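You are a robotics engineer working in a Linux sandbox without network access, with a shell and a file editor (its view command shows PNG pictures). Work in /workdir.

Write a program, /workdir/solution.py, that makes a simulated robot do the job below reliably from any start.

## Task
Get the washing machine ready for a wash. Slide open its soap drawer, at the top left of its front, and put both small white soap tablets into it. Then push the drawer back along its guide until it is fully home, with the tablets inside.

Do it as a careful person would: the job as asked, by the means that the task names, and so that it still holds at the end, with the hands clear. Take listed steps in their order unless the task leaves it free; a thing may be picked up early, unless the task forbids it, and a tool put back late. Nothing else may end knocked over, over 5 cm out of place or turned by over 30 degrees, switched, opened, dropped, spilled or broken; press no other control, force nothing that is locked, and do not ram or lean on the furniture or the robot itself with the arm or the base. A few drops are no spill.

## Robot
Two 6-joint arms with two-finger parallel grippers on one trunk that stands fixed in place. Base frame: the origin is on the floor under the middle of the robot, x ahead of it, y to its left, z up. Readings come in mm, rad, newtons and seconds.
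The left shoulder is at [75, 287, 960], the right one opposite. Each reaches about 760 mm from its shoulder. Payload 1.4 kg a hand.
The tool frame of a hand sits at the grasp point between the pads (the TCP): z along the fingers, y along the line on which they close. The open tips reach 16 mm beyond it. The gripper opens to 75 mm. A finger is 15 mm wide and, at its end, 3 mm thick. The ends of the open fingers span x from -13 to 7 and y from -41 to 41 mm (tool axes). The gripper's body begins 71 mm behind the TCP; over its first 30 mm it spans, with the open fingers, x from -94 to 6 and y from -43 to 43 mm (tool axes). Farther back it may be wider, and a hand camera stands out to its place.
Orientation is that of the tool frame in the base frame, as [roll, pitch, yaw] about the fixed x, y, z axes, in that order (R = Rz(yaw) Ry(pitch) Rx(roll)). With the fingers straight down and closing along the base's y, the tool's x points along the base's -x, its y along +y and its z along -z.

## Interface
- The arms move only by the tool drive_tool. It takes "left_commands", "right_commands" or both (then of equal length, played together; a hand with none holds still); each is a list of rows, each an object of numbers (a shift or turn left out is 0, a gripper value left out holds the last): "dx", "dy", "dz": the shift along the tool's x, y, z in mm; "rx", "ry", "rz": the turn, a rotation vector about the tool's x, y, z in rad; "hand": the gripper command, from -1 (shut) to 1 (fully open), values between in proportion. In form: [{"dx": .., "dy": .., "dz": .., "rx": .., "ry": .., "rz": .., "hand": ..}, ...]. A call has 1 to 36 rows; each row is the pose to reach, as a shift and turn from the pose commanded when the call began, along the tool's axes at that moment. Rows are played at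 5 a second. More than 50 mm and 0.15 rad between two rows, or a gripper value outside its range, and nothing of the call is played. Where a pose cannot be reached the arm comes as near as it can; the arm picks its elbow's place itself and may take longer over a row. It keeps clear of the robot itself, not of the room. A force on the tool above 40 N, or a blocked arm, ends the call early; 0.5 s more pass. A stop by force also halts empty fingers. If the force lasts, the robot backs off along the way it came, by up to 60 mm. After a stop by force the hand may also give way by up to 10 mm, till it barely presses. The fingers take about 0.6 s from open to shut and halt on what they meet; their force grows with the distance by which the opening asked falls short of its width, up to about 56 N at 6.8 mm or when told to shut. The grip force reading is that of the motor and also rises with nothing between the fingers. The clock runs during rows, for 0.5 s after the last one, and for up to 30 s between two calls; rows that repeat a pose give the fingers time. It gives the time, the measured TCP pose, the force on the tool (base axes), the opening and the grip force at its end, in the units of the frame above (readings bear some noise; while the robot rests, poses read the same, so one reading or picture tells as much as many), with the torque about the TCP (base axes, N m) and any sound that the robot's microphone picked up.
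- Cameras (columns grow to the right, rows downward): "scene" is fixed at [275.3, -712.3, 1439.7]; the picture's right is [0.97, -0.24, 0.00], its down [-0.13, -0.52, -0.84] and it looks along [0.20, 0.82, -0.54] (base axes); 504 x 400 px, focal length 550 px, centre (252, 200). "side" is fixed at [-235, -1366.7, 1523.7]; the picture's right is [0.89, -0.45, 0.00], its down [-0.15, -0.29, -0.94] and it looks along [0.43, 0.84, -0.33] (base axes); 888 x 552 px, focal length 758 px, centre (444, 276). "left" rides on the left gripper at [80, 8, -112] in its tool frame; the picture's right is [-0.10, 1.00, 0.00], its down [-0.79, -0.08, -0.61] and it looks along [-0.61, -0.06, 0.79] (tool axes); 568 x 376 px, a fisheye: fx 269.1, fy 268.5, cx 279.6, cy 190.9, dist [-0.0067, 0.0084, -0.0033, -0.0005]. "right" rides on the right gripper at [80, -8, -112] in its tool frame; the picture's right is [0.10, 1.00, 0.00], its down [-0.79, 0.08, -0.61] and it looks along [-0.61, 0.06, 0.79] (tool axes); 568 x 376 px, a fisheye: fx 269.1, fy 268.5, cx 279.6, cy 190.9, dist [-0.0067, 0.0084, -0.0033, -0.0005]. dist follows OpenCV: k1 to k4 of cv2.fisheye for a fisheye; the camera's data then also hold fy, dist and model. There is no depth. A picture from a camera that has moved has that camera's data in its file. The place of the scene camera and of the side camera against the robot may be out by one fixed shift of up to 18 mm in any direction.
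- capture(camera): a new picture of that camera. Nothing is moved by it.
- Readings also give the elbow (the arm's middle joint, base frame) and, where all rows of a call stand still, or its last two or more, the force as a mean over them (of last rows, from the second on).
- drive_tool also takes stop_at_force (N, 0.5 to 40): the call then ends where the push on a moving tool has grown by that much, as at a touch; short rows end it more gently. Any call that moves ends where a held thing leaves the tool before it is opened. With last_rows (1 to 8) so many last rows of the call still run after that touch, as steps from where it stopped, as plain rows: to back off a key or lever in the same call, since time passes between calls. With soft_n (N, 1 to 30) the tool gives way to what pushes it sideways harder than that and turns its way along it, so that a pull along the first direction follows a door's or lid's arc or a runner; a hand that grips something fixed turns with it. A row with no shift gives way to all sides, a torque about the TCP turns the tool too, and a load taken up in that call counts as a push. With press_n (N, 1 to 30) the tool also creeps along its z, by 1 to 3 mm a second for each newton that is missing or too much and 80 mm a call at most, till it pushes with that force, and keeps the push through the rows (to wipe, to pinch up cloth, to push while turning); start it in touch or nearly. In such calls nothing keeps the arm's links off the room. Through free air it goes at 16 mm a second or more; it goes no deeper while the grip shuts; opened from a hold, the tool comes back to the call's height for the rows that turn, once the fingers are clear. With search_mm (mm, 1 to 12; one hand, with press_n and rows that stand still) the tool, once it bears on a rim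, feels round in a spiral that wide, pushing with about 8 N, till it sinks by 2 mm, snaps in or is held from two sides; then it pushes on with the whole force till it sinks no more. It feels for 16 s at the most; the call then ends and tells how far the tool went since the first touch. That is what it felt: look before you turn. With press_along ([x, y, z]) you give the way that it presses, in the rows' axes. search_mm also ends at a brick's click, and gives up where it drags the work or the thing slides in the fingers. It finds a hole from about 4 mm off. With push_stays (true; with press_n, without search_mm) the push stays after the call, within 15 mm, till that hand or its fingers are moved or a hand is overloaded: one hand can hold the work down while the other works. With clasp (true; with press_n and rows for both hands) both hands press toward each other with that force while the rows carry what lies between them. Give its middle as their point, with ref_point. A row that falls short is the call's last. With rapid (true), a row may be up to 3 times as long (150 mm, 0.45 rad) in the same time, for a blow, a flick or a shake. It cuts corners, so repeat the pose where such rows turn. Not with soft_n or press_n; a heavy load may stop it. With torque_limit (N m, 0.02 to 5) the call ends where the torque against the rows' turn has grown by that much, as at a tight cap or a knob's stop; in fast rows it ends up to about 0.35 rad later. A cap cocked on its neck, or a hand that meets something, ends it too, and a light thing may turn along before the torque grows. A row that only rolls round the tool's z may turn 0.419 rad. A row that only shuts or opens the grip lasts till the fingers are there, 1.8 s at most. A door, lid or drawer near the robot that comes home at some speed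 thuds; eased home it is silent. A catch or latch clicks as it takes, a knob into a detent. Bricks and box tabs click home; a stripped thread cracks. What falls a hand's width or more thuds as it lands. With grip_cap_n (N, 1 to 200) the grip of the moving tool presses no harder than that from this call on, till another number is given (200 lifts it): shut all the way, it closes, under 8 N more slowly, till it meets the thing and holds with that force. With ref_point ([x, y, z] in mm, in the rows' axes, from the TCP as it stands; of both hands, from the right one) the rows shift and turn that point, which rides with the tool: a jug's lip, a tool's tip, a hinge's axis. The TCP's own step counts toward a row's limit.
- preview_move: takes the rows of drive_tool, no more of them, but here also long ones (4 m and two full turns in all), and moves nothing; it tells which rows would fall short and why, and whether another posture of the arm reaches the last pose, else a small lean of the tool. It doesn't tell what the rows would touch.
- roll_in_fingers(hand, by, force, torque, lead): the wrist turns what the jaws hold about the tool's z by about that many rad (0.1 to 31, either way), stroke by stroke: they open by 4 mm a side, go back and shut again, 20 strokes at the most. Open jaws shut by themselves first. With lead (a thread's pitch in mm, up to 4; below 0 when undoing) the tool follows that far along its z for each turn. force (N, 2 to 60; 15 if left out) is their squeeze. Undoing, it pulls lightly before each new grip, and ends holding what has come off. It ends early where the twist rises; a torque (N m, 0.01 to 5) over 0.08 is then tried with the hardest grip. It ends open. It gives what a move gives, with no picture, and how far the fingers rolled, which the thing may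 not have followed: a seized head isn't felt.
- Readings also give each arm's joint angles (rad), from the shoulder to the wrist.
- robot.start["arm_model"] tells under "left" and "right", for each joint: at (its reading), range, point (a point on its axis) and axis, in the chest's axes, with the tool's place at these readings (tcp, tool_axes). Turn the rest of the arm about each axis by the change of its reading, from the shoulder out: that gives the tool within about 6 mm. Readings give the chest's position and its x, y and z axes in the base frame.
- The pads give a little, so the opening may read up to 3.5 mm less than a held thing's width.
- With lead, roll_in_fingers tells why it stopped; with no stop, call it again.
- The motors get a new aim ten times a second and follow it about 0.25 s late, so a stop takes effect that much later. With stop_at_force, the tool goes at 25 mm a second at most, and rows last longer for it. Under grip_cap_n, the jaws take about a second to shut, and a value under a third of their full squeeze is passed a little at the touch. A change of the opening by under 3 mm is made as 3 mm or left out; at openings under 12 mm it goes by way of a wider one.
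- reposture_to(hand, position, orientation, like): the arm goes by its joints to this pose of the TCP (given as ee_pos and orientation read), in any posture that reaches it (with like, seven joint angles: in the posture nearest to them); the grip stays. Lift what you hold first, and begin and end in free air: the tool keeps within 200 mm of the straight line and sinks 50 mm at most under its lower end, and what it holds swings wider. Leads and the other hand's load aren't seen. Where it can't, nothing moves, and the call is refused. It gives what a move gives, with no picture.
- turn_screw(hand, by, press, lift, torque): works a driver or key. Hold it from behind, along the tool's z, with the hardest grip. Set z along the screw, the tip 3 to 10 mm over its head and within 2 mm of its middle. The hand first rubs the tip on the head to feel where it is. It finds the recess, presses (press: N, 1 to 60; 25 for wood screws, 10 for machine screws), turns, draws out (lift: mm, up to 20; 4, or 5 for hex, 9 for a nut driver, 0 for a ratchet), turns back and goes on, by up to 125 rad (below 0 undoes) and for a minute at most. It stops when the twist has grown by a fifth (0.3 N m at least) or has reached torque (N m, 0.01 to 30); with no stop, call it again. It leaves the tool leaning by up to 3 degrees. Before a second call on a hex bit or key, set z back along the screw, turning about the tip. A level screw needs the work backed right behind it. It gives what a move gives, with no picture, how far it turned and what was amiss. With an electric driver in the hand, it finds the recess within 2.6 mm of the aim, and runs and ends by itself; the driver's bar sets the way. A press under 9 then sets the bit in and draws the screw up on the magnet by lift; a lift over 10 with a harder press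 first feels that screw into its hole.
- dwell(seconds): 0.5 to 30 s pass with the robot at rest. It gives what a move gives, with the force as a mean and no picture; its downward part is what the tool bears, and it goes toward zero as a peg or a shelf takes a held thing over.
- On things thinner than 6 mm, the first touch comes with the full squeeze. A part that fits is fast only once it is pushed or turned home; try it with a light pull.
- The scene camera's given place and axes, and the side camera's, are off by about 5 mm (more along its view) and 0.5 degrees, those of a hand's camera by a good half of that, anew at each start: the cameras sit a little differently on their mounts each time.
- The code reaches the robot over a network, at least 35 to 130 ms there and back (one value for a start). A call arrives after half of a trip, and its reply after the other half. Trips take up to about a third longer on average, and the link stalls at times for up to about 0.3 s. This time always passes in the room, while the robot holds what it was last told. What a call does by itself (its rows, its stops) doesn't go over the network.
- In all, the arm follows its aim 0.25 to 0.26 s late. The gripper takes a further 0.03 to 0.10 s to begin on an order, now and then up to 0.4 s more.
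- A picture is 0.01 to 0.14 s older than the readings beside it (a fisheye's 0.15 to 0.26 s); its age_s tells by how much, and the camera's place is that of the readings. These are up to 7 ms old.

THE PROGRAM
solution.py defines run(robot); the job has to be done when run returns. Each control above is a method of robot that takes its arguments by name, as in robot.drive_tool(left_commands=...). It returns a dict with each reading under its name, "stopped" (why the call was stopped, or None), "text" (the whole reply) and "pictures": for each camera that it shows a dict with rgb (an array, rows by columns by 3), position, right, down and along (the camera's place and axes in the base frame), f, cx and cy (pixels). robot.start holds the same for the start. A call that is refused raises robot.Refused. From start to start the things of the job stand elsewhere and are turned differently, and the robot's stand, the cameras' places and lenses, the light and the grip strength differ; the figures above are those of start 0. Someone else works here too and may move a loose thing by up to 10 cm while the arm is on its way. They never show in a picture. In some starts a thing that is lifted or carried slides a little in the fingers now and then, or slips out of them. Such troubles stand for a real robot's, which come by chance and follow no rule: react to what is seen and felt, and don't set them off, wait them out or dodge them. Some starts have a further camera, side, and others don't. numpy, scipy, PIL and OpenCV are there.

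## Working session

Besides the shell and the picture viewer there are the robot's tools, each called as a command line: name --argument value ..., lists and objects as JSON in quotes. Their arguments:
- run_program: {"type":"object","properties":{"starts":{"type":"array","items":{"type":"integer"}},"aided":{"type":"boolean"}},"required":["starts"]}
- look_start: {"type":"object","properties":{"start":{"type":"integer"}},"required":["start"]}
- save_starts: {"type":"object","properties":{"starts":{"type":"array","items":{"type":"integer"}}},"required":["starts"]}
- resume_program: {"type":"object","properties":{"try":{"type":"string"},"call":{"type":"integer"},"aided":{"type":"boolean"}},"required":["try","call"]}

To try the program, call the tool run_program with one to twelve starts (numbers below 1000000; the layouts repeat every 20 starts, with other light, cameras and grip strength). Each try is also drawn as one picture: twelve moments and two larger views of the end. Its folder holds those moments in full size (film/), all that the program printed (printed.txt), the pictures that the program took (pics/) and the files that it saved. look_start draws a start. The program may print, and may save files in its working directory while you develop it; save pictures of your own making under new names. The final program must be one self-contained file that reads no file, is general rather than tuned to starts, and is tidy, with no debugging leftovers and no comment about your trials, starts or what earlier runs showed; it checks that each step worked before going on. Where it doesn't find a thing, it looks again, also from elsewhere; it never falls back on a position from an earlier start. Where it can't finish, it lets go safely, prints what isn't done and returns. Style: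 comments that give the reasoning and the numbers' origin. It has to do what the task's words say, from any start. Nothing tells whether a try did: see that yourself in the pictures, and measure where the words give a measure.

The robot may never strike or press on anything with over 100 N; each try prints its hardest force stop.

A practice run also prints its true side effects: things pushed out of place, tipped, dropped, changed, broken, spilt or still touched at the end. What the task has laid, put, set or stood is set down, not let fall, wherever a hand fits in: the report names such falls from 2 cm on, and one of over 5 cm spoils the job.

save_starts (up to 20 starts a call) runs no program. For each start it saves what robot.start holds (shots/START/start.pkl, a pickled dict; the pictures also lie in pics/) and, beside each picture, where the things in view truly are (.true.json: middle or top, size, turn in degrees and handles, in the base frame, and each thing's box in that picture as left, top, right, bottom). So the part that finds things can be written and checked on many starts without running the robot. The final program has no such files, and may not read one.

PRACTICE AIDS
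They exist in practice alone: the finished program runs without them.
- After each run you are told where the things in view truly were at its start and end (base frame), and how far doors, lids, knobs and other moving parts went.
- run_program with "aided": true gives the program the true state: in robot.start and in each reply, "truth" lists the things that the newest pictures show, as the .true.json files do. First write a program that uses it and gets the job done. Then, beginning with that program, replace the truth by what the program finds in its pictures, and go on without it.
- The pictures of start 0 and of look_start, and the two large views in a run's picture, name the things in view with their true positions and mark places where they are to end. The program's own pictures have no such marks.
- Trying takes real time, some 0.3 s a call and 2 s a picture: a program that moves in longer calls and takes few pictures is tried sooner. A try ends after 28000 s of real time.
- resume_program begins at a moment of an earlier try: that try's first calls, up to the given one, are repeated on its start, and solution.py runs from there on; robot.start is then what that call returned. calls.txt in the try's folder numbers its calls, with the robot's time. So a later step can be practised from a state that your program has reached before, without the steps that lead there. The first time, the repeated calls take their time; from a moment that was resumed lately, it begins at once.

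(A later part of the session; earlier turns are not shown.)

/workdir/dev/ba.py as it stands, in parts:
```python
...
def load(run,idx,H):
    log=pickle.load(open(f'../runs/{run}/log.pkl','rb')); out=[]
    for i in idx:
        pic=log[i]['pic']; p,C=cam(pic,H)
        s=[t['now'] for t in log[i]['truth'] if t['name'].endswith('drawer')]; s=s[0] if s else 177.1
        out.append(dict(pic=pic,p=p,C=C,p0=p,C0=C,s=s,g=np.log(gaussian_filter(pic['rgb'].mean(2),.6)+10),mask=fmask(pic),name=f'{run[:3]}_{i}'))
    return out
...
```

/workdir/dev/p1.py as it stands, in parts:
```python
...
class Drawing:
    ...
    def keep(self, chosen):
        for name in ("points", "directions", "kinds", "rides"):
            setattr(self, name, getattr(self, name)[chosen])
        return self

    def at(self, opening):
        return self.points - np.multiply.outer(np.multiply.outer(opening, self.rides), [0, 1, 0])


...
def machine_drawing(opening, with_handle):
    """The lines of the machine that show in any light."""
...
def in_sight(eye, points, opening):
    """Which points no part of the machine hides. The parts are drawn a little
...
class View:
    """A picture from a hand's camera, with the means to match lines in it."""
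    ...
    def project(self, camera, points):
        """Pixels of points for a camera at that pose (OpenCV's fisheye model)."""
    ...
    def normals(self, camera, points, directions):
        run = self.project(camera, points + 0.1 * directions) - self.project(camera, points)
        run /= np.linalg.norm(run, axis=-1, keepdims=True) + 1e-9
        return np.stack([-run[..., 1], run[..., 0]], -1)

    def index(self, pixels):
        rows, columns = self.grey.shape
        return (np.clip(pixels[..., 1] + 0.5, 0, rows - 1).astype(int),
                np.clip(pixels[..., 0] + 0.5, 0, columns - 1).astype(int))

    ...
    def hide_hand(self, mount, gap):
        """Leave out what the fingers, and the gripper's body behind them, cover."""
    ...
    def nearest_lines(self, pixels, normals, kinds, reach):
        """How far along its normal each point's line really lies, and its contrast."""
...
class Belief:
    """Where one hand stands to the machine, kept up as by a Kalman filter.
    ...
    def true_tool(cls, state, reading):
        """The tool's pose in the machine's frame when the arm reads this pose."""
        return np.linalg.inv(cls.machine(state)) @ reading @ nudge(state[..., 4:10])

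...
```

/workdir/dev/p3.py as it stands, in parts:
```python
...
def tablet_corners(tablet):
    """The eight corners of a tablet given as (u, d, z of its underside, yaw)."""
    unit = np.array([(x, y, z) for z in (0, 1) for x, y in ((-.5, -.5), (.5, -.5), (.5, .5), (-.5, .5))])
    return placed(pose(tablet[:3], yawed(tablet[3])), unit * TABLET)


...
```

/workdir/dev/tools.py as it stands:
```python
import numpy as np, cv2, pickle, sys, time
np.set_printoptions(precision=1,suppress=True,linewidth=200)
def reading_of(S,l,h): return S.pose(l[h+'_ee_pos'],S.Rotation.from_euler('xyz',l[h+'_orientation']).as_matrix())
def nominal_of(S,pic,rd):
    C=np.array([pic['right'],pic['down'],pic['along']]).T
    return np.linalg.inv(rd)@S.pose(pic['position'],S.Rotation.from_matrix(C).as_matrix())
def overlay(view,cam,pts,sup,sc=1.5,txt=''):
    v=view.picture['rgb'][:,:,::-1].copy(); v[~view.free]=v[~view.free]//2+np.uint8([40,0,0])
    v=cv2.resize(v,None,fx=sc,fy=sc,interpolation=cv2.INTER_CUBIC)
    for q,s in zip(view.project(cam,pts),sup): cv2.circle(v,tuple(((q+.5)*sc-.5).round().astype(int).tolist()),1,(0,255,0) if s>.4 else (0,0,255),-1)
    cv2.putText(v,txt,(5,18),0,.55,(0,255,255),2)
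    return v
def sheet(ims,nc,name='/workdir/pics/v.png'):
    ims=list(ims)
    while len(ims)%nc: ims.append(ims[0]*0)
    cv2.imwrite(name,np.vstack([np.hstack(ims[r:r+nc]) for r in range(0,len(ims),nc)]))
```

```bash
cd /workdir; cut -c1-210 runs/008_start6/trace.txt | sed 's/  */ /g'
```

```text
1 3s l locate_machine<<module> tip [378.3 62. 948.1] lag [-0.3 -0.8 -0.5] F [ 0.5 -2.2 1. ] gap 74.9 0.1 slk 209 93 
 plan_handle [ 15. 14.7 753.5 87.4 76.6 90. ] 
3 8s l open_drawer<<module> tip [ 10.2 -132.2 848.5] lag [-2.7 -0. 0.3] F [-2.6 0. 2.7] gap 50.2 0.0 slk 220 41 
4 LOOK 1 l open_drawer<<module> match 0.57 jump [ 13.6 5.6 -16.2] [ 5.4 -4.9 -2.9] state [ 658.7 -52.6 12.4 -134.1 -3.5 -15.4 17.5 3.3 2.6 -0.9 -0.5] true s [0.0]
 plan_handle [ 6. 12.5 753.5 81.8 73.3 90. ] 
5 11s l look_at_handle<take_handle tip [ -4.5 -52.9 781.8] lag [0.7 0.4 7.8] F [-3.4 1.3 2.5] gap 50.2 0.0 slk 136 34 
6 LOOK 2 l look_at_handle<take_handle match 0.40 jump [1.5 0.2 4.5] [ 1.1 0. -0.2] state [ 659.6 -51.9 12.3 -134. -3.8 -11.1 17. 4.4 2.7 -1.1 -0.6] true s [0.0]
7 14s l steer<take_handle tip [ 2.2 -17.2 761.3] lag [ 0.6 -0. 6.6] F [-5.1 3.3 3.6] gap 50.2 0.0 slk 99 36 
8 LOOK 3 l take_handle<open_drawer match 0.35 jump [-3. 0.9 -0.3] [ 0.8 -0.2 -0.2] state [ 659. -54.3 12.3 -134.6 -2.2 -10.9 18.8 5.2 1.9 -1.2 -0.5] true s [0.0]
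9 15s l steer<glide tip [ 3.7 -7.1 758.5] lag [-0.4 0.5 6. ] F [-7. 3.6 6. ] gap 50.2 0.0 slk 91 37 
10 16s l steer<glide tip [ 2.6 3.8 758.5] lag [1.2 1.8 8.1] F [-5. 3.9 3.4] gap 50.2 0.1 slk 81 37 
11 18s l steer<take_handle tip [ 7. 13.1 753.2] lag [0.5 1. 7.8] F [-4.6 2.6 3.3] gap 50.2 0.1 slk 72 37 
12 20s l grip<take_handle tip [ 6.4 13.7 753.7] lag [1.2 0.9 8.3] F [-4.9 3.8 4.3] gap 27.7 56.6 slk 72 37 
13 24s l slide<open_drawer tip [ 5.4 -181.4 752.3] lag [ 3.9 -0.7 6.3] F [ 2.4 -1.5 0.1] gap 27.1 57.0 slk 243 -1 
14 25s l slide<open_drawer tip [ 5.7 -183.9 752.4] lag [ 4.1 -1.2 6.4] F [ 2.7 -0.4 -0.9] gap 27.1 56.9 slk 245 -2 
15 26s l slide<open_drawer tip [ 6.6 -183.4 752.8] lag [ 2. -0.3 6.8] F [ 0.2 -0.1 0.3] gap 27.1 57.2 slk 243 -1 
16 29s r look_from<survey tip [112.7 -32. 962. ] lag [-3.2 -0.6 2.1] F [-5.1 -1.9 -2.6] gap 74.9 0.1 slk 29 56 
17 LOOK 4 r look_from<survey match 0.79 jump [10.2 -9.6 19.5] [-0.4 -3. 0.6] state [ 665.7 -53.7 8.5 -134.3 -3.2 -1.1 -16.8 -0.6 -3. 0.3 194.1] true s [193.0]
 tablets [([ 6.4, 99.7, 850. , 130. ]), ([ 74.2, 85.6, 850. , 47. ])] true [([ 6.4, 99.7, 850. , 130. , 0. ]), ([ 74.2, 85.6, 850. , 47. , 0. ])]
 plan_grasp [ 2.5 103.9 857.4 132.4 61.3 1.2] cost 2.5 w 24 gap 48
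 plan_grasp [ 70.9 88.7 855.8 137.5 42.2 0.3] cost 1.4 w 36 gap 60
18 31s r pick<load_tablets tip [122.8 41.9 950.8] lag [ 0.2 -0.5 10. ] F [1.3 0.8 1.8] gap 60.1 0.1 slk 41 85 
19 LOOK 5 r pick<load_tablets match 0.80 jump [-1.2 4. 2.4] [ 0.5 -0.2 -0.4] state [ 665.4 -55.8 7.8 -134.5 -6.5 -5. -16.3 0. -3.2 0.1 194.7] true s [193.0]
 tablets [([ 74.2, 85.6, 850. , 47. ])] true [([ 6.4, 99.7, 850. , 130. , 0. ]), ([ 74.2, 85.6, 850. , 47. , 0. ])]
 plan_grasp [ 70.9 88.6 855.7 137.5 41.4 0.3] cost 1.3 w 36 gap 60
20 33s r pick<load_tablets tip [ 88.2 72.9 904. ] lag [-1.2 -0.1 6.3] F [-8.8 -1.7 -1.8] gap 60.1 0.1 slk 13 79 
21 LOOK 6 r pick<load_tablets match 0.87 jump [3.1 0.3 1.1] [ 0.4 1. -0.3] state [ 665.8 -55.6 7.5 -133.8 -6.7 -7.6 -17.2 -0. -2.3 -0.7 195.4] true s [193.0]
 tablets [([ 74.2, 85.6, 850. , 47. ])] true [([ 6.4, 99.7, 850. , 130. , 0. ]), ([ 74.2, 85.6, 850. , 47. , 0. ])]
 plan_grasp [ 70.9 88.6 855.6 137.5 40.9 0.3] cost 1.3 w 36 gap 60
22 35s r steer<pick tip [ 80.8 78.1 891.8] lag [1.2 1. 7.2] F [-8. -1.9 -0.6] gap 60.1 0.0 slk 9 78 
23 36s r steer<glide tip [ 79.7 81.1 882.8] lag [1.1 0.6 5.7] F [1.5 0. 1.4] gap 60.1 0.1 slk 8 79 
24 38s r steer<glide tip [ 75.7 83.3 879.4] lag [-0. 1.2 7.5] F [-8.1 -3.5 -0.3] gap 60.1 0.2 slk 4 75 
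25 39s r steer<glide tip [ 71.8 87.8 870.1] lag [1.9 1.3 7. ] F [ 6.2 1.8 -0.3] gap 60.1 0.0 slk 2 75 
26 40s r steer<glide tip [ 72. 87.9 867. ] lag [ 0.7 1.1 10.4] F [1.8 1.6 1.3] gap 60.1 0.1 slk 2 76 
27 41s r steer<pick tip [ 71.2 88.3 864.9] lag [ 0.5 1.1 19.7] F [-3.9 -0.9 3.8] gap 60.1 0.1 slk 4 82 
28 42s r steer<pick tip [ 71. 88.8 863.8] lag [ 0.9 0.9 27.7] F [4.6 2.7 7.9] gap 60.1 0.1 slk 5 83 
29 43s r steer<pick tip [ 70.5 88.8 864.3] lag [ 1.4 1. 30.5] F [-9.7 -2.3 5.4] gap 60.1 0.1 slk 3 80 
30 44s r steer<pick tip [ 70.3 88.4 866.1] lag [ 1.6 1.2 32.4] F [-8.8 -1. 4.8] gap 60.1 0.1 slk 0 75 
31 45s r steer<pick tip [ 69.6 88.5 867. ] lag [ 2.2 1.8 33.3] F [4. 1.9 7.6] gap 60.1 0.1 slk 0 75 
32 46s r steer<pick tip [ 69.7 88.5 866.6] lag [ 2.6 2.1 32.8] F [2.2 1.5 7.5] gap 60.1 0.0 slk 1 76 
33 50s r grip<pick tip [ 64.3 97.2 866.4] lag [12.9 0.1 32.4] F [-7.5 -1.3 3.9] gap 35.6 15.9 slk 1 76 
34 52s r pick<load_tablets tip [ 82.4 82. 878.7] lag [-0.8 -2.9 -8.8] F [ 4.1 0.7 -1.2] gap 35.6 15.3 slk 7 77 
 plan_release [-46. -76. 784.1 174.3 48.5 -4.5] 
35 58s r deliver<load_tablets tip [-43.8 -73.9 859. ] lag [-0.1 -2.9 -5.9] F [ 5.3 2.5 -0.3] gap 35.6 15.4 slk 4 97 
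36 LOOK 7 r deliver<load_tablets match 0.63 jump [ -0.3 3. -11.1] [ 0.2 0.2 -0.2] state [ 662.8 -55.8 7.7 -134.1 2.2 -8.3 -10.8 0.3 -2.1 -0.8 194.6] true s [193.1]
 plan_release [-48. -90.2 783. 176.9 46.5 -5.8] 
37 60s r steer<deliver tip [-50.8 -88.2 846. ] lag [ 3.2 -2.1 8.6] F [-0.7 -1.3 1.3] gap 35.6 15.9 slk 3 96 
38 61s r steer<deliver tip [-47.9 -91.3 830.1] lag [ 2.5 -1.4 7.1] F [-1.6 -2. 0.1] gap 35.6 16.0 slk 4 97 
39 62s r steer<glide tip [-47.1 -92. 817.6] lag [ 0.7 -0.8 5.3] F [-12.5 -7.4 0.2] gap 35.6 16.0 slk 3 97 
40 64s r steer<glide tip [-47.4 -90.4 808.3] lag [ 0.2 -1.1 6.3] F [-6.5 -4.4 0.6] gap 35.3 15.7 slk 3 99 
41 65s r steer<glide tip [-49.5 -90.1 794.9] lag [ 1.3 -0.1 6.1] F [-8.8 -3.9 0.2] gap 35.3 14.9 slk 5 104 
42 66s r steer<glide tip [-50.2 -89.7 779.3] lag [3.2 1.2 2.4] F [7.3 3.9 0.2] gap 35.3 15.1 slk 7 109 
43 67s r steer<deliver tip [-50.3 -89.7 779.9] lag [ 5. 2.4 -0.8] F [ 3. 1.6 -1.4] gap 35.3 15.4 slk 6 106 
44 68s r steer<deliver tip [-45.5 -90.9 782.8] lag [ 2.7 1.1 -1. ] F [ 4.3 2.8 -0.4] gap 35.3 15.6 slk 5 102 
45 69s r steer<deliver tip [-46.2 -90.5 786.9] lag [1.2 0.1 2.9] F [1.9 1. 0.4] gap 35.3 15.1 slk 5 103 
46 70s r steer<deliver tip [-46.4 -90.2 786.4] lag [ 0.1 -1.1 6.4] F [-7.1 -4.7 1.1] gap 35.3 15.7 slk 5 106 
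47 71s r steer<deliver tip [-49.2 -90.1 780.6] lag [ 0.9 -0.3 4. ] F [ 2.4 1.7 -0.4] gap 35.3 15.0 slk 6 109 
48 73s r grip<deliver tip [-50.8 -90.2 779.9] lag [1.9 0.9 3.2] F [4.1 2.7 0.8] gap 47.5 0.0 slk 6 109 
49 75s r steer<glide tip [-44.6 -91.6 783.7] lag [-1.6 -0.7 -8.2] F [ 0.1 0. -1.8] gap 47.5 0.1 slk 4 101 
50 76s r steer<glide tip [-46.5 -89.7 818.7] lag [-2. -2.1 -8.9] F [ 6.2 3.2 -0.8] gap 47.5 0.1 slk 1 94 
51 78s r deliver<load_tablets tip [-35.7 -91.4 875.7] lag [ -2.4 -0.8 -12.9] F [-1.1 0.2 -1.6] gap 47.5 0.0 slk 2 85 
52 83s r look_from<count_inside tip [-19.7 -62.4 920.9] lag [-1.7 1.5 -9.1] F [ 5.8 3.6 -0.6] gap 74.9 0.2 slk 40 59 
53 LOOK 8 r look_from<count_inside match 0.72 jump [ 4.8 2.4 14.2] [-3.1 2.2 -0.6] state [ 660.6 -53.6 7. -133.7 2.2 -1.4 -23.4 -2.8 0.4 -1.6 194.6] true s [193.2]
 tablets [([-30.4, -95.5, 741. , 95. ])] true [([ 6.4, 99.7, 850. , 130. , 0. ]), ([-30.4, -95.5, 741. , 95. , 0. ])]
54 87s r look_from<survey tip [108.8 -28.4 954.5] lag [ 2. -0.2 -5.6] F [6.7 2.4 1.6] gap 74.9 0.0 slk 24 59 
55 LOOK 9 r look_from<survey match 0.77 jump [ 0.8 3.3 -1.1] [ 2.9 -3.2 1.7] state [ 660.4 -53.3 6.3 -133.9 1.8 -3.4 -21. 0.2 -2.8 0.4 194.5] true s [193.2]
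 tablets [([ 6.4, 99.7, 850. , 130. ])] true [([ 6.4, 99.7, 850. , 130. , 0. ]), ([-30.4, -95.5, 741. , 95. , 0. ])]
 plan_grasp [ 2.5 104. 857.4 132.3 61.5 1.2] cost 2.5 w 24 gap 48
56 90s r pick<load_tablets tip [ 49.7 50.5 950.9] lag [-1.2 1.1 8.6] F [ 0.5 -0.2 0.6] gap 47.9 0.0 slk 48 121 
57 LOOK 10 r pick<load_tablets match 0.79 jump [0.4 2.1 7. ] [-0.8 -1. 0.5] state [ 663. -52.7 4.9 -133.8 -5.1 -4.3 -20.4 -0.7 -3.8 0.7 194.5] true s [193.2]
 tablets [([ 6.4, 99.7, 850. , 130. ])] true [([ 6.4, 99.7, 850. , 130. , 0. ]), ([-30.4, -95.5, 741. , 95. , 0. ])]
 plan_grasp [ 2.4 103.9 857.4 132.6 62.2 1.2] cost 2.7 w 24 gap 48
58 92s r pick<load_tablets tip [ 18. 86. 906.8] lag [-1.6 0.7 7.4] F [-9. -2.4 0. ] gap 47.9 0.0 slk 18 122 
59 LOOK 11 r pick<load_tablets match 0.90 jump [ 1.1 3.2 -1.2] [-0.9 0.9 -0.3] state [ 663. -52.4 4.6 -133.7 -4.8 -6.9 -18.1 -1.6 -2.9 0.3 194.5] true s [193.2]
 tablets [([ 6.4, 99.7, 850. , 130. ])] true [([ 6.4, 99.7, 850. , 130. , 0. ]), ([-30.4, -95.5, 741. , 95. , 0. ])]
 plan_grasp [ 2.4 103.9 857.4 132.7 61.5 1.2] cost 2.6 w 24 gap 48
60 94s r steer<pick tip [ 12.1 92.7 892. ] lag [0.5 1.2 6.7] F [-8. -2.5 0.1] gap 47.9 0.1 slk 12 121 
61 95s r steer<glide tip [ 10.4 95.9 886.2] lag [0.6 0.8 7. ] F [-15.1 -5. 0.3] gap 47.9 0.2 slk 9 121 
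62 96s r steer<glide tip [ 7.4 97.6 882. ] lag [-1.4 1.5 9.6] F [-7.6 -1.2 1.1] gap 47.9 0.1 slk 6 121 
63 97s r steer<glide tip [ 3.5 102.4 871.1] lag [-0. 1.8 8.4] F [-9.1 -3.2 0.2] gap 47.9 0.0 slk 3 120 
64 98s r steer<glide tip [ 2.8 104.2 866. ] lag [-0. 1.3 9. ] F [-8. -2.5 0. ] gap 47.9 0.1 slk 2 119 
65 100s r steer<pick tip [ 0.2 105.8 863.8] lag [ 3.1 1.7 15.4] F [-17.1 -4.3 1.8] gap 47.9 0.0 slk 3 122 
66 101s r steer<pick tip [ -0.2 105.9 863.3] lag [ 6.6 2.3 21.3] F [-7.7 -2.8 1.6] gap 47.9 0.2 slk 4 122 
67 102s r steer<pick tip [ -0.3 104.9 863.1] lag [ 9.5 3.7 26.6] F [1.4 0.8 2.9] gap 47.9 0.1 slk 4 121 
68 103s r steer<pick tip [ 1.4 104.1 865.2] lag [ 8.5 3.6 28.3] F [-9.3 -3. 3. ] gap 47.9 0.0 slk 2 115 
69 104s r steer<pick tip [ 1.3 104. 865.2] lag [ 7.5 3.5 28.7] F [-5.5 -1.8 3.1] gap 47.9 0.0 slk 1 115 
70 105s r steer<pick tip [ 1.4 104.3 865.4] lag [ 6.8 3.2 29. ] F [-2. -0.7 2.4] gap 47.9 0.2 slk 1 116 
71 109s r grip<pick tip [ 1.2 108.1 865.1] lag [ 9.9 0.7 28.7] F [-4.9 -1.9 2.5] gap 23.8 16.4 slk 1 116 
72 111s r pick<load_tablets tip [ 13.8 97.3 877.3] lag [ -0.7 -3.8 -12.1] F [15.8 5.6 -1.4] gap 23.8 16.1 slk 10 121 
 plan_release [-44.1 -92.9 780.9 173.3 45. -5.7] 
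73 116s r deliver<load_tablets tip [-40.5 -91.1 857.4] lag [-1.2 -3.8 -7.5] F [-2.6 -1.3 -0.6] gap 23.4 15.6 slk 4 94 
74 LOOK 12 r deliver<load_tablets match 0.65 jump [ -0.9 0.7 -14.3] [ 1.2 0.5 -1.3] state [ 663.5 -52.1 4.4 -133.8 4.1 -6.4 -6.5 -0.4 -2.5 -0.9 194.4] true s [193.2]
 plan_release [-48.5 -95. 781.5 180.2 47.5 -0. ] 
75 118s r steer<deliver tip [-53.5 -97.8 844.9] lag [-0.1 1.5 5.9] F [7.1 5.1 0.6] gap 23.4 16.4 slk 2 96 
76 120s r steer<deliver tip [-46.6 -96.2 822.1] lag [-2.1 0.9 -3.2] F [-0.4 0.3 0. ] gap 23.4 15.8 slk 4 98 
77 121s r steer<deliver tip [-48.7 -95.1 829. ] lag [-2. 1.2 -5.4] F [-0.4 0.4 -1.1] gap 23.4 15.7 slk 3 96 
78 122s r steer<glide tip [-48.7 -94.6 825.8] lag [-1.6 1. 1.5] F [-3.5 -1.8 0.1] gap 23.4 15.9 slk 2 97 
79 124s r steer<glide tip [-49.3 -94. 813. ] lag [-0.5 0.8 8.1] F [ 0.7 -0.1 1.5] gap 23.4 15.9 slk 2 98 
80 126s r steer<glide tip [-46.7 -94.7 791.3] lag [-1.2 -0.4 5.5] F [-2.7 -1.1 0.2] gap 23.4 15.7 slk 2 100 
81 127s r steer<glide tip [-49.7 -94.3 777.5] lag [ 0.2 -0. 1.6] F [ 3.7 1.3 -0.1] gap 23.4 16.1 slk 3 105 
82 128s r steer<deliver tip [-49.8 -94.5 775.6] lag [ 1.5 0.5 -4.3] F [ 9.7 5. -2. ] gap 23.4 16.0 slk 5 106 
83 129s r steer<deliver tip [-45.6 -96.1 779.4] lag [-1.2 -0.8 -6.3] F [-3. -0.2 -1.9] gap 23.4 15.8 slk 5 104 
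84 130s r steer<deliver tip [-46.4 -95.6 781.3] lag [-3. -1.8 -6.5] F [ 0. -0.5 -1.2] gap 23.4 15.4 slk 5 106 
85 131s r steer<deliver tip [-49.5 -94.4 783.1] lag [-1.9 -1.6 -5. ] F [ 4.2 3.2 -0.6] gap 23.4 15.9 slk 5 107 
86 134s r grip<deliver tip [-48.7 -94.1 782.6] lag [-2.2 -2.4 -5.5] F [-0.1 -0.3 0.5] gap 35.6 0.0 slk 5 107 
87 135s r steer<glide tip [-47.1 -95.2 784.7] lag [ -3. -3.1 -14.6] F [ 3.7 1.5 -2.4] gap 35.6 0.0 slk 4 104 
88 137s r steer<glide tip [-49.9 -95. 821.7] lag [ -1.4 -1.7 -11.8] F [ 7. 3.5 -1.2] gap 35.6 0.1 slk 3 97 
89 138s r deliver<load_tablets tip [-38.1 -95.8 880.9] lag [-0.8 0.3 -7.8] F [6.9 4.6 0.2] gap 35.6 0.0 slk 3 88 
90 143s r look_from<count_inside tip [-20.5 -63.2 921.7] lag [-1.7 2.7 -8.3] F [ 3.3 3. -0.1] gap 74.6 0.0 slk 40 59 
91 LOOK 13 r look_from<count_inside match 0.74 jump [ 6.4 0.7 11.7] [-2.5 2.9 -0.6] state [ 662.8 -51.6 4.3 -133.8 3.2 -1.9 -18.9 -2.8 0.5 -1.6 194.4] true s [193.2]
 tablets [([-24.7, -99.7, 755. , 175. ]), ([-30.4, -95.5, 741. , 95. ])] true [([-24.7, -99.7, 755. , 175. , 0. ]), ([-30.4, -95.5, 741. , 95. , 0. ])]
92 146s r clear_right_hand<<module> tip [ 257.2 -128.5 991. ] lag [3.1 1. 1. ] F [3.7 1.1 1.3] gap 74.6 0.1 slk 144 71 
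93 151s l slide<shut_drawer tip [ 7.7 -0.3 754.3] lag [-0.7 1.8 8.3] F [-5. 3.3 2.4] gap 27.4 57.2 slk 83 37 
94 152s l slide<shut_drawer tip [ 7.3 4. 754.3] lag [-0.1 1.8 8.3] F [-5.1 4.2 1.8] gap 27.4 57.1 slk 79 37 
95 154s l slide<shut_drawer tip [ 7.2 9. 754.2] lag [0.6 1.2 8.2] F [-5.1 3.5 2.1] gap 27.4 56.6 slk 76 37 
96 155s l slide<shut_drawer tip [ 6.9 12.1 754.5] lag [0.2 2. 8.5] F [-8.2 4.8 2.8] gap 27.4 57.3 slk 72 37 ['heard: click']
97 156s l slide<shut_drawer tip [ 6.9 13.3 754.1] lag [-1.8 4. 8.1] F [-20.3 13.1 7.8] gap 27.4 57.3 slk 68 37 
98 157s l slide<shut_drawer tip [ 7.3 12.5 755.6] lag [0. 0. 0.] F [ 1.6 -0.2 -1. ] gap 27.1 57.2 slk 73 40 STOP stopped in row 3 (left hand): the force on the tool passed its limit at 40 N (the readings are 
99 158s l slide<shut_drawer tip [ 6.9 12.9 754.8] lag [-2.3 2.8 -0.7] F [-13.4 7.7 5.1] gap 27.1 56.4 slk 70 40 
100 160s l slide<shut_drawer tip [ 6.9 13.2 754.8] lag [-5. 5.4 -0.7] F [-21. 12.6 8.1] gap 27.1 57.2 slk 66 40 
101 161s l release_handle<shut_drawer tip [ 7. 12.6 755.2] lag [-0.3 0.6 -0.5] F [-1.5 0.8 0.5] gap 27.1 56.9 slk 73 40 
102 163s l grip<release_handle tip [ 6.1 12.6 755.2] lag [ 0.2 1.2 -0.5] F [-0.6 1.3 -1.3] gap 50.2 0.1 slk 73 40 
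103 165s l release_handle<shut_drawer tip [ 1. -25.4 748.7] lag [ -0.6 -1.5 -12.7] F [ 3.5 -2.4 -2.8] gap 50.2 0.1 slk 107 39 
104 166s l look_at_handle<shut_drawer tip [ 0.2 -54.3 763.7] lag [-2.6 -3. -9.3] F [ 3.5 -2.3 -4.4] gap 50.2 0.1 slk 137 36 
105 LOOK 14 l look_at_handle<shut_drawer match 0.41 jump [ 2.7 -1. -1.2] [ 0.2 0.4 -0.3] state [ 658.6 -56.1 12.3 -135. -5.8 -11.9 19.6 5.4 1.9 -1.4 1.1] true s [0.0]
106 168s l shut_drawer<<module> tip [ -15.7 -129.6 828.9] lag [ 1.7 -0.5 -6.9] F [ 2.6 -0.9 -3.3] gap 50.2 0.0 slk 212 32 
```

View /workdir/runs/008_start6/film.png

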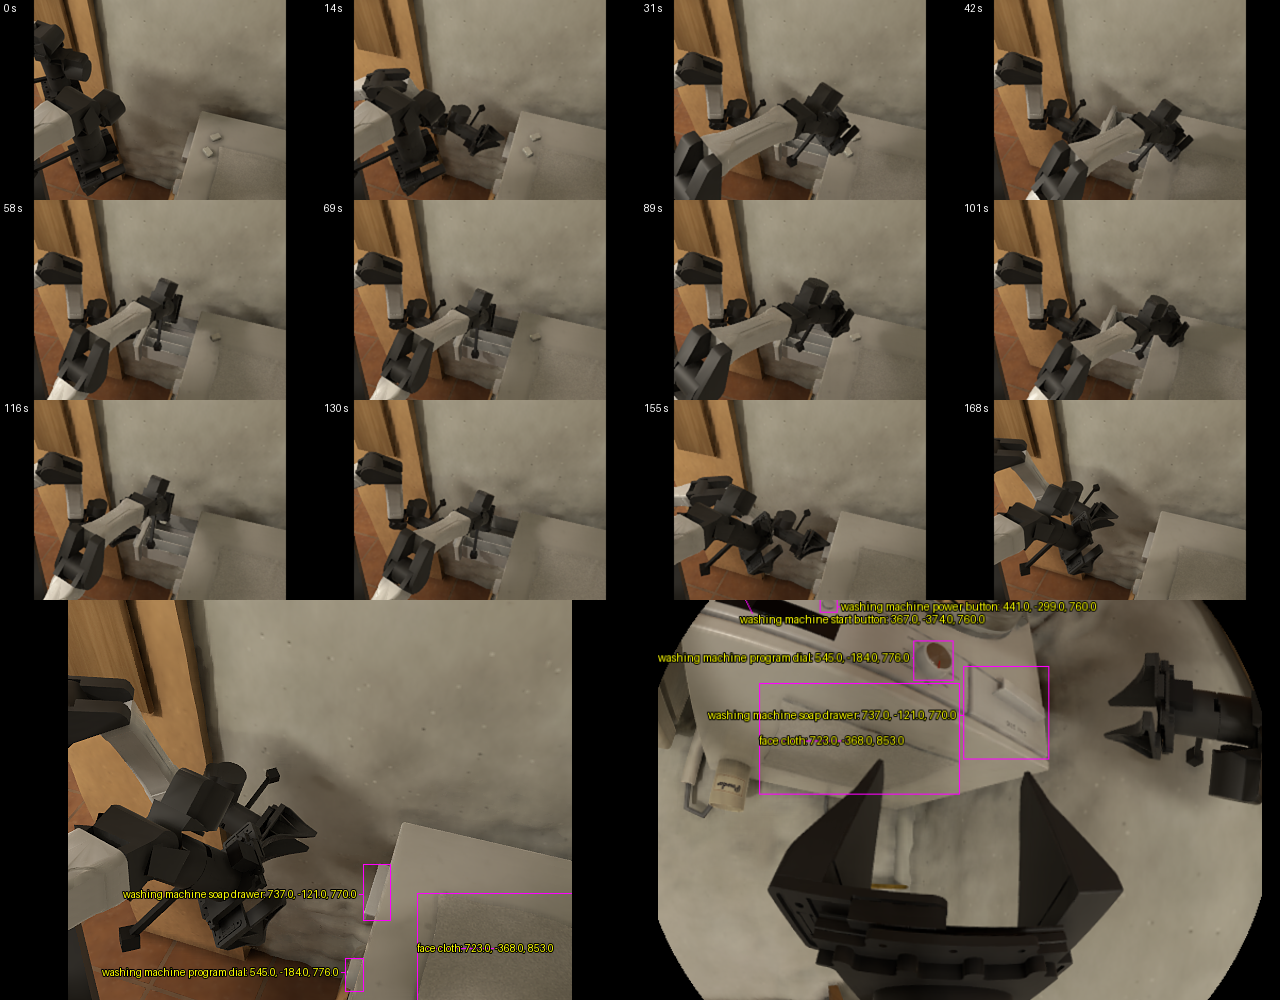

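```bash
cd /workdir/dev; cat >> tools.py <<'E'
import types,glob
def load_sol(parts=('p1','p2','p3')):
    S=types.ModuleType('S'); exec(''.join(open(f'/workdir/dev/{p}.py').read() for p in parts),S.__dict__); return S
def logs(n): return pickle.load(open(glob.glob(f'/workdir/runs/{int(n):03d}_*/log.pkl')[0],'rb'))
def view_of(S,e):
    v=S.View(e['pic']); v.hide_hand(e['mount'],e['gap']); v.camera=e.get('camera'); return v
def show(S,e,sc=1.5,txt='',state=None):
    v=view_of(S,e); st=e['state'] if state is None else state; cam=S.Belief.true_tool(st,e['reading'])@e['mount']
    dr=S.machine_drawing(st[10],e['side']=='left'); pts=dr.at(st[10]); dr.keep(S.in_sight(cam[:3,3],pts,st[10])&v.free[v.index(v.project(cam,pts))]); pts=dr.at(st[10])
    o,c=v.nearest_lines(v.project(cam,pts),v.normals(cam,pts,dr.directions),dr.kinds,2.5)
    sup=np.minimum(c/.12,1)/(1+(3*o/2.5)**2)
    for t in e['tabs']:
        q=S.tablet_corners(t); pts=np.vstack([pts,q]); sup=np.r_[sup,np.ones(8)]
    return overlay(v,cam,pts,sup,sc,txt)
E
cat > ov.py <<'E'
from tools import *
S=load_sol(); L=logs(sys.argv[1]); nc=int(sys.argv[2])
sheet([show(S,L[int(i)],{1:2.5,2:1.5,3:1}[nc],f"{i} {L[int(i)]['tag']} {L[int(i)]['match']:.2f}") for i in sys.argv[3:]],nc)
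E
python3 ov.py 8 2 1 3 4 6 7 8
```

```text
(no output)
```

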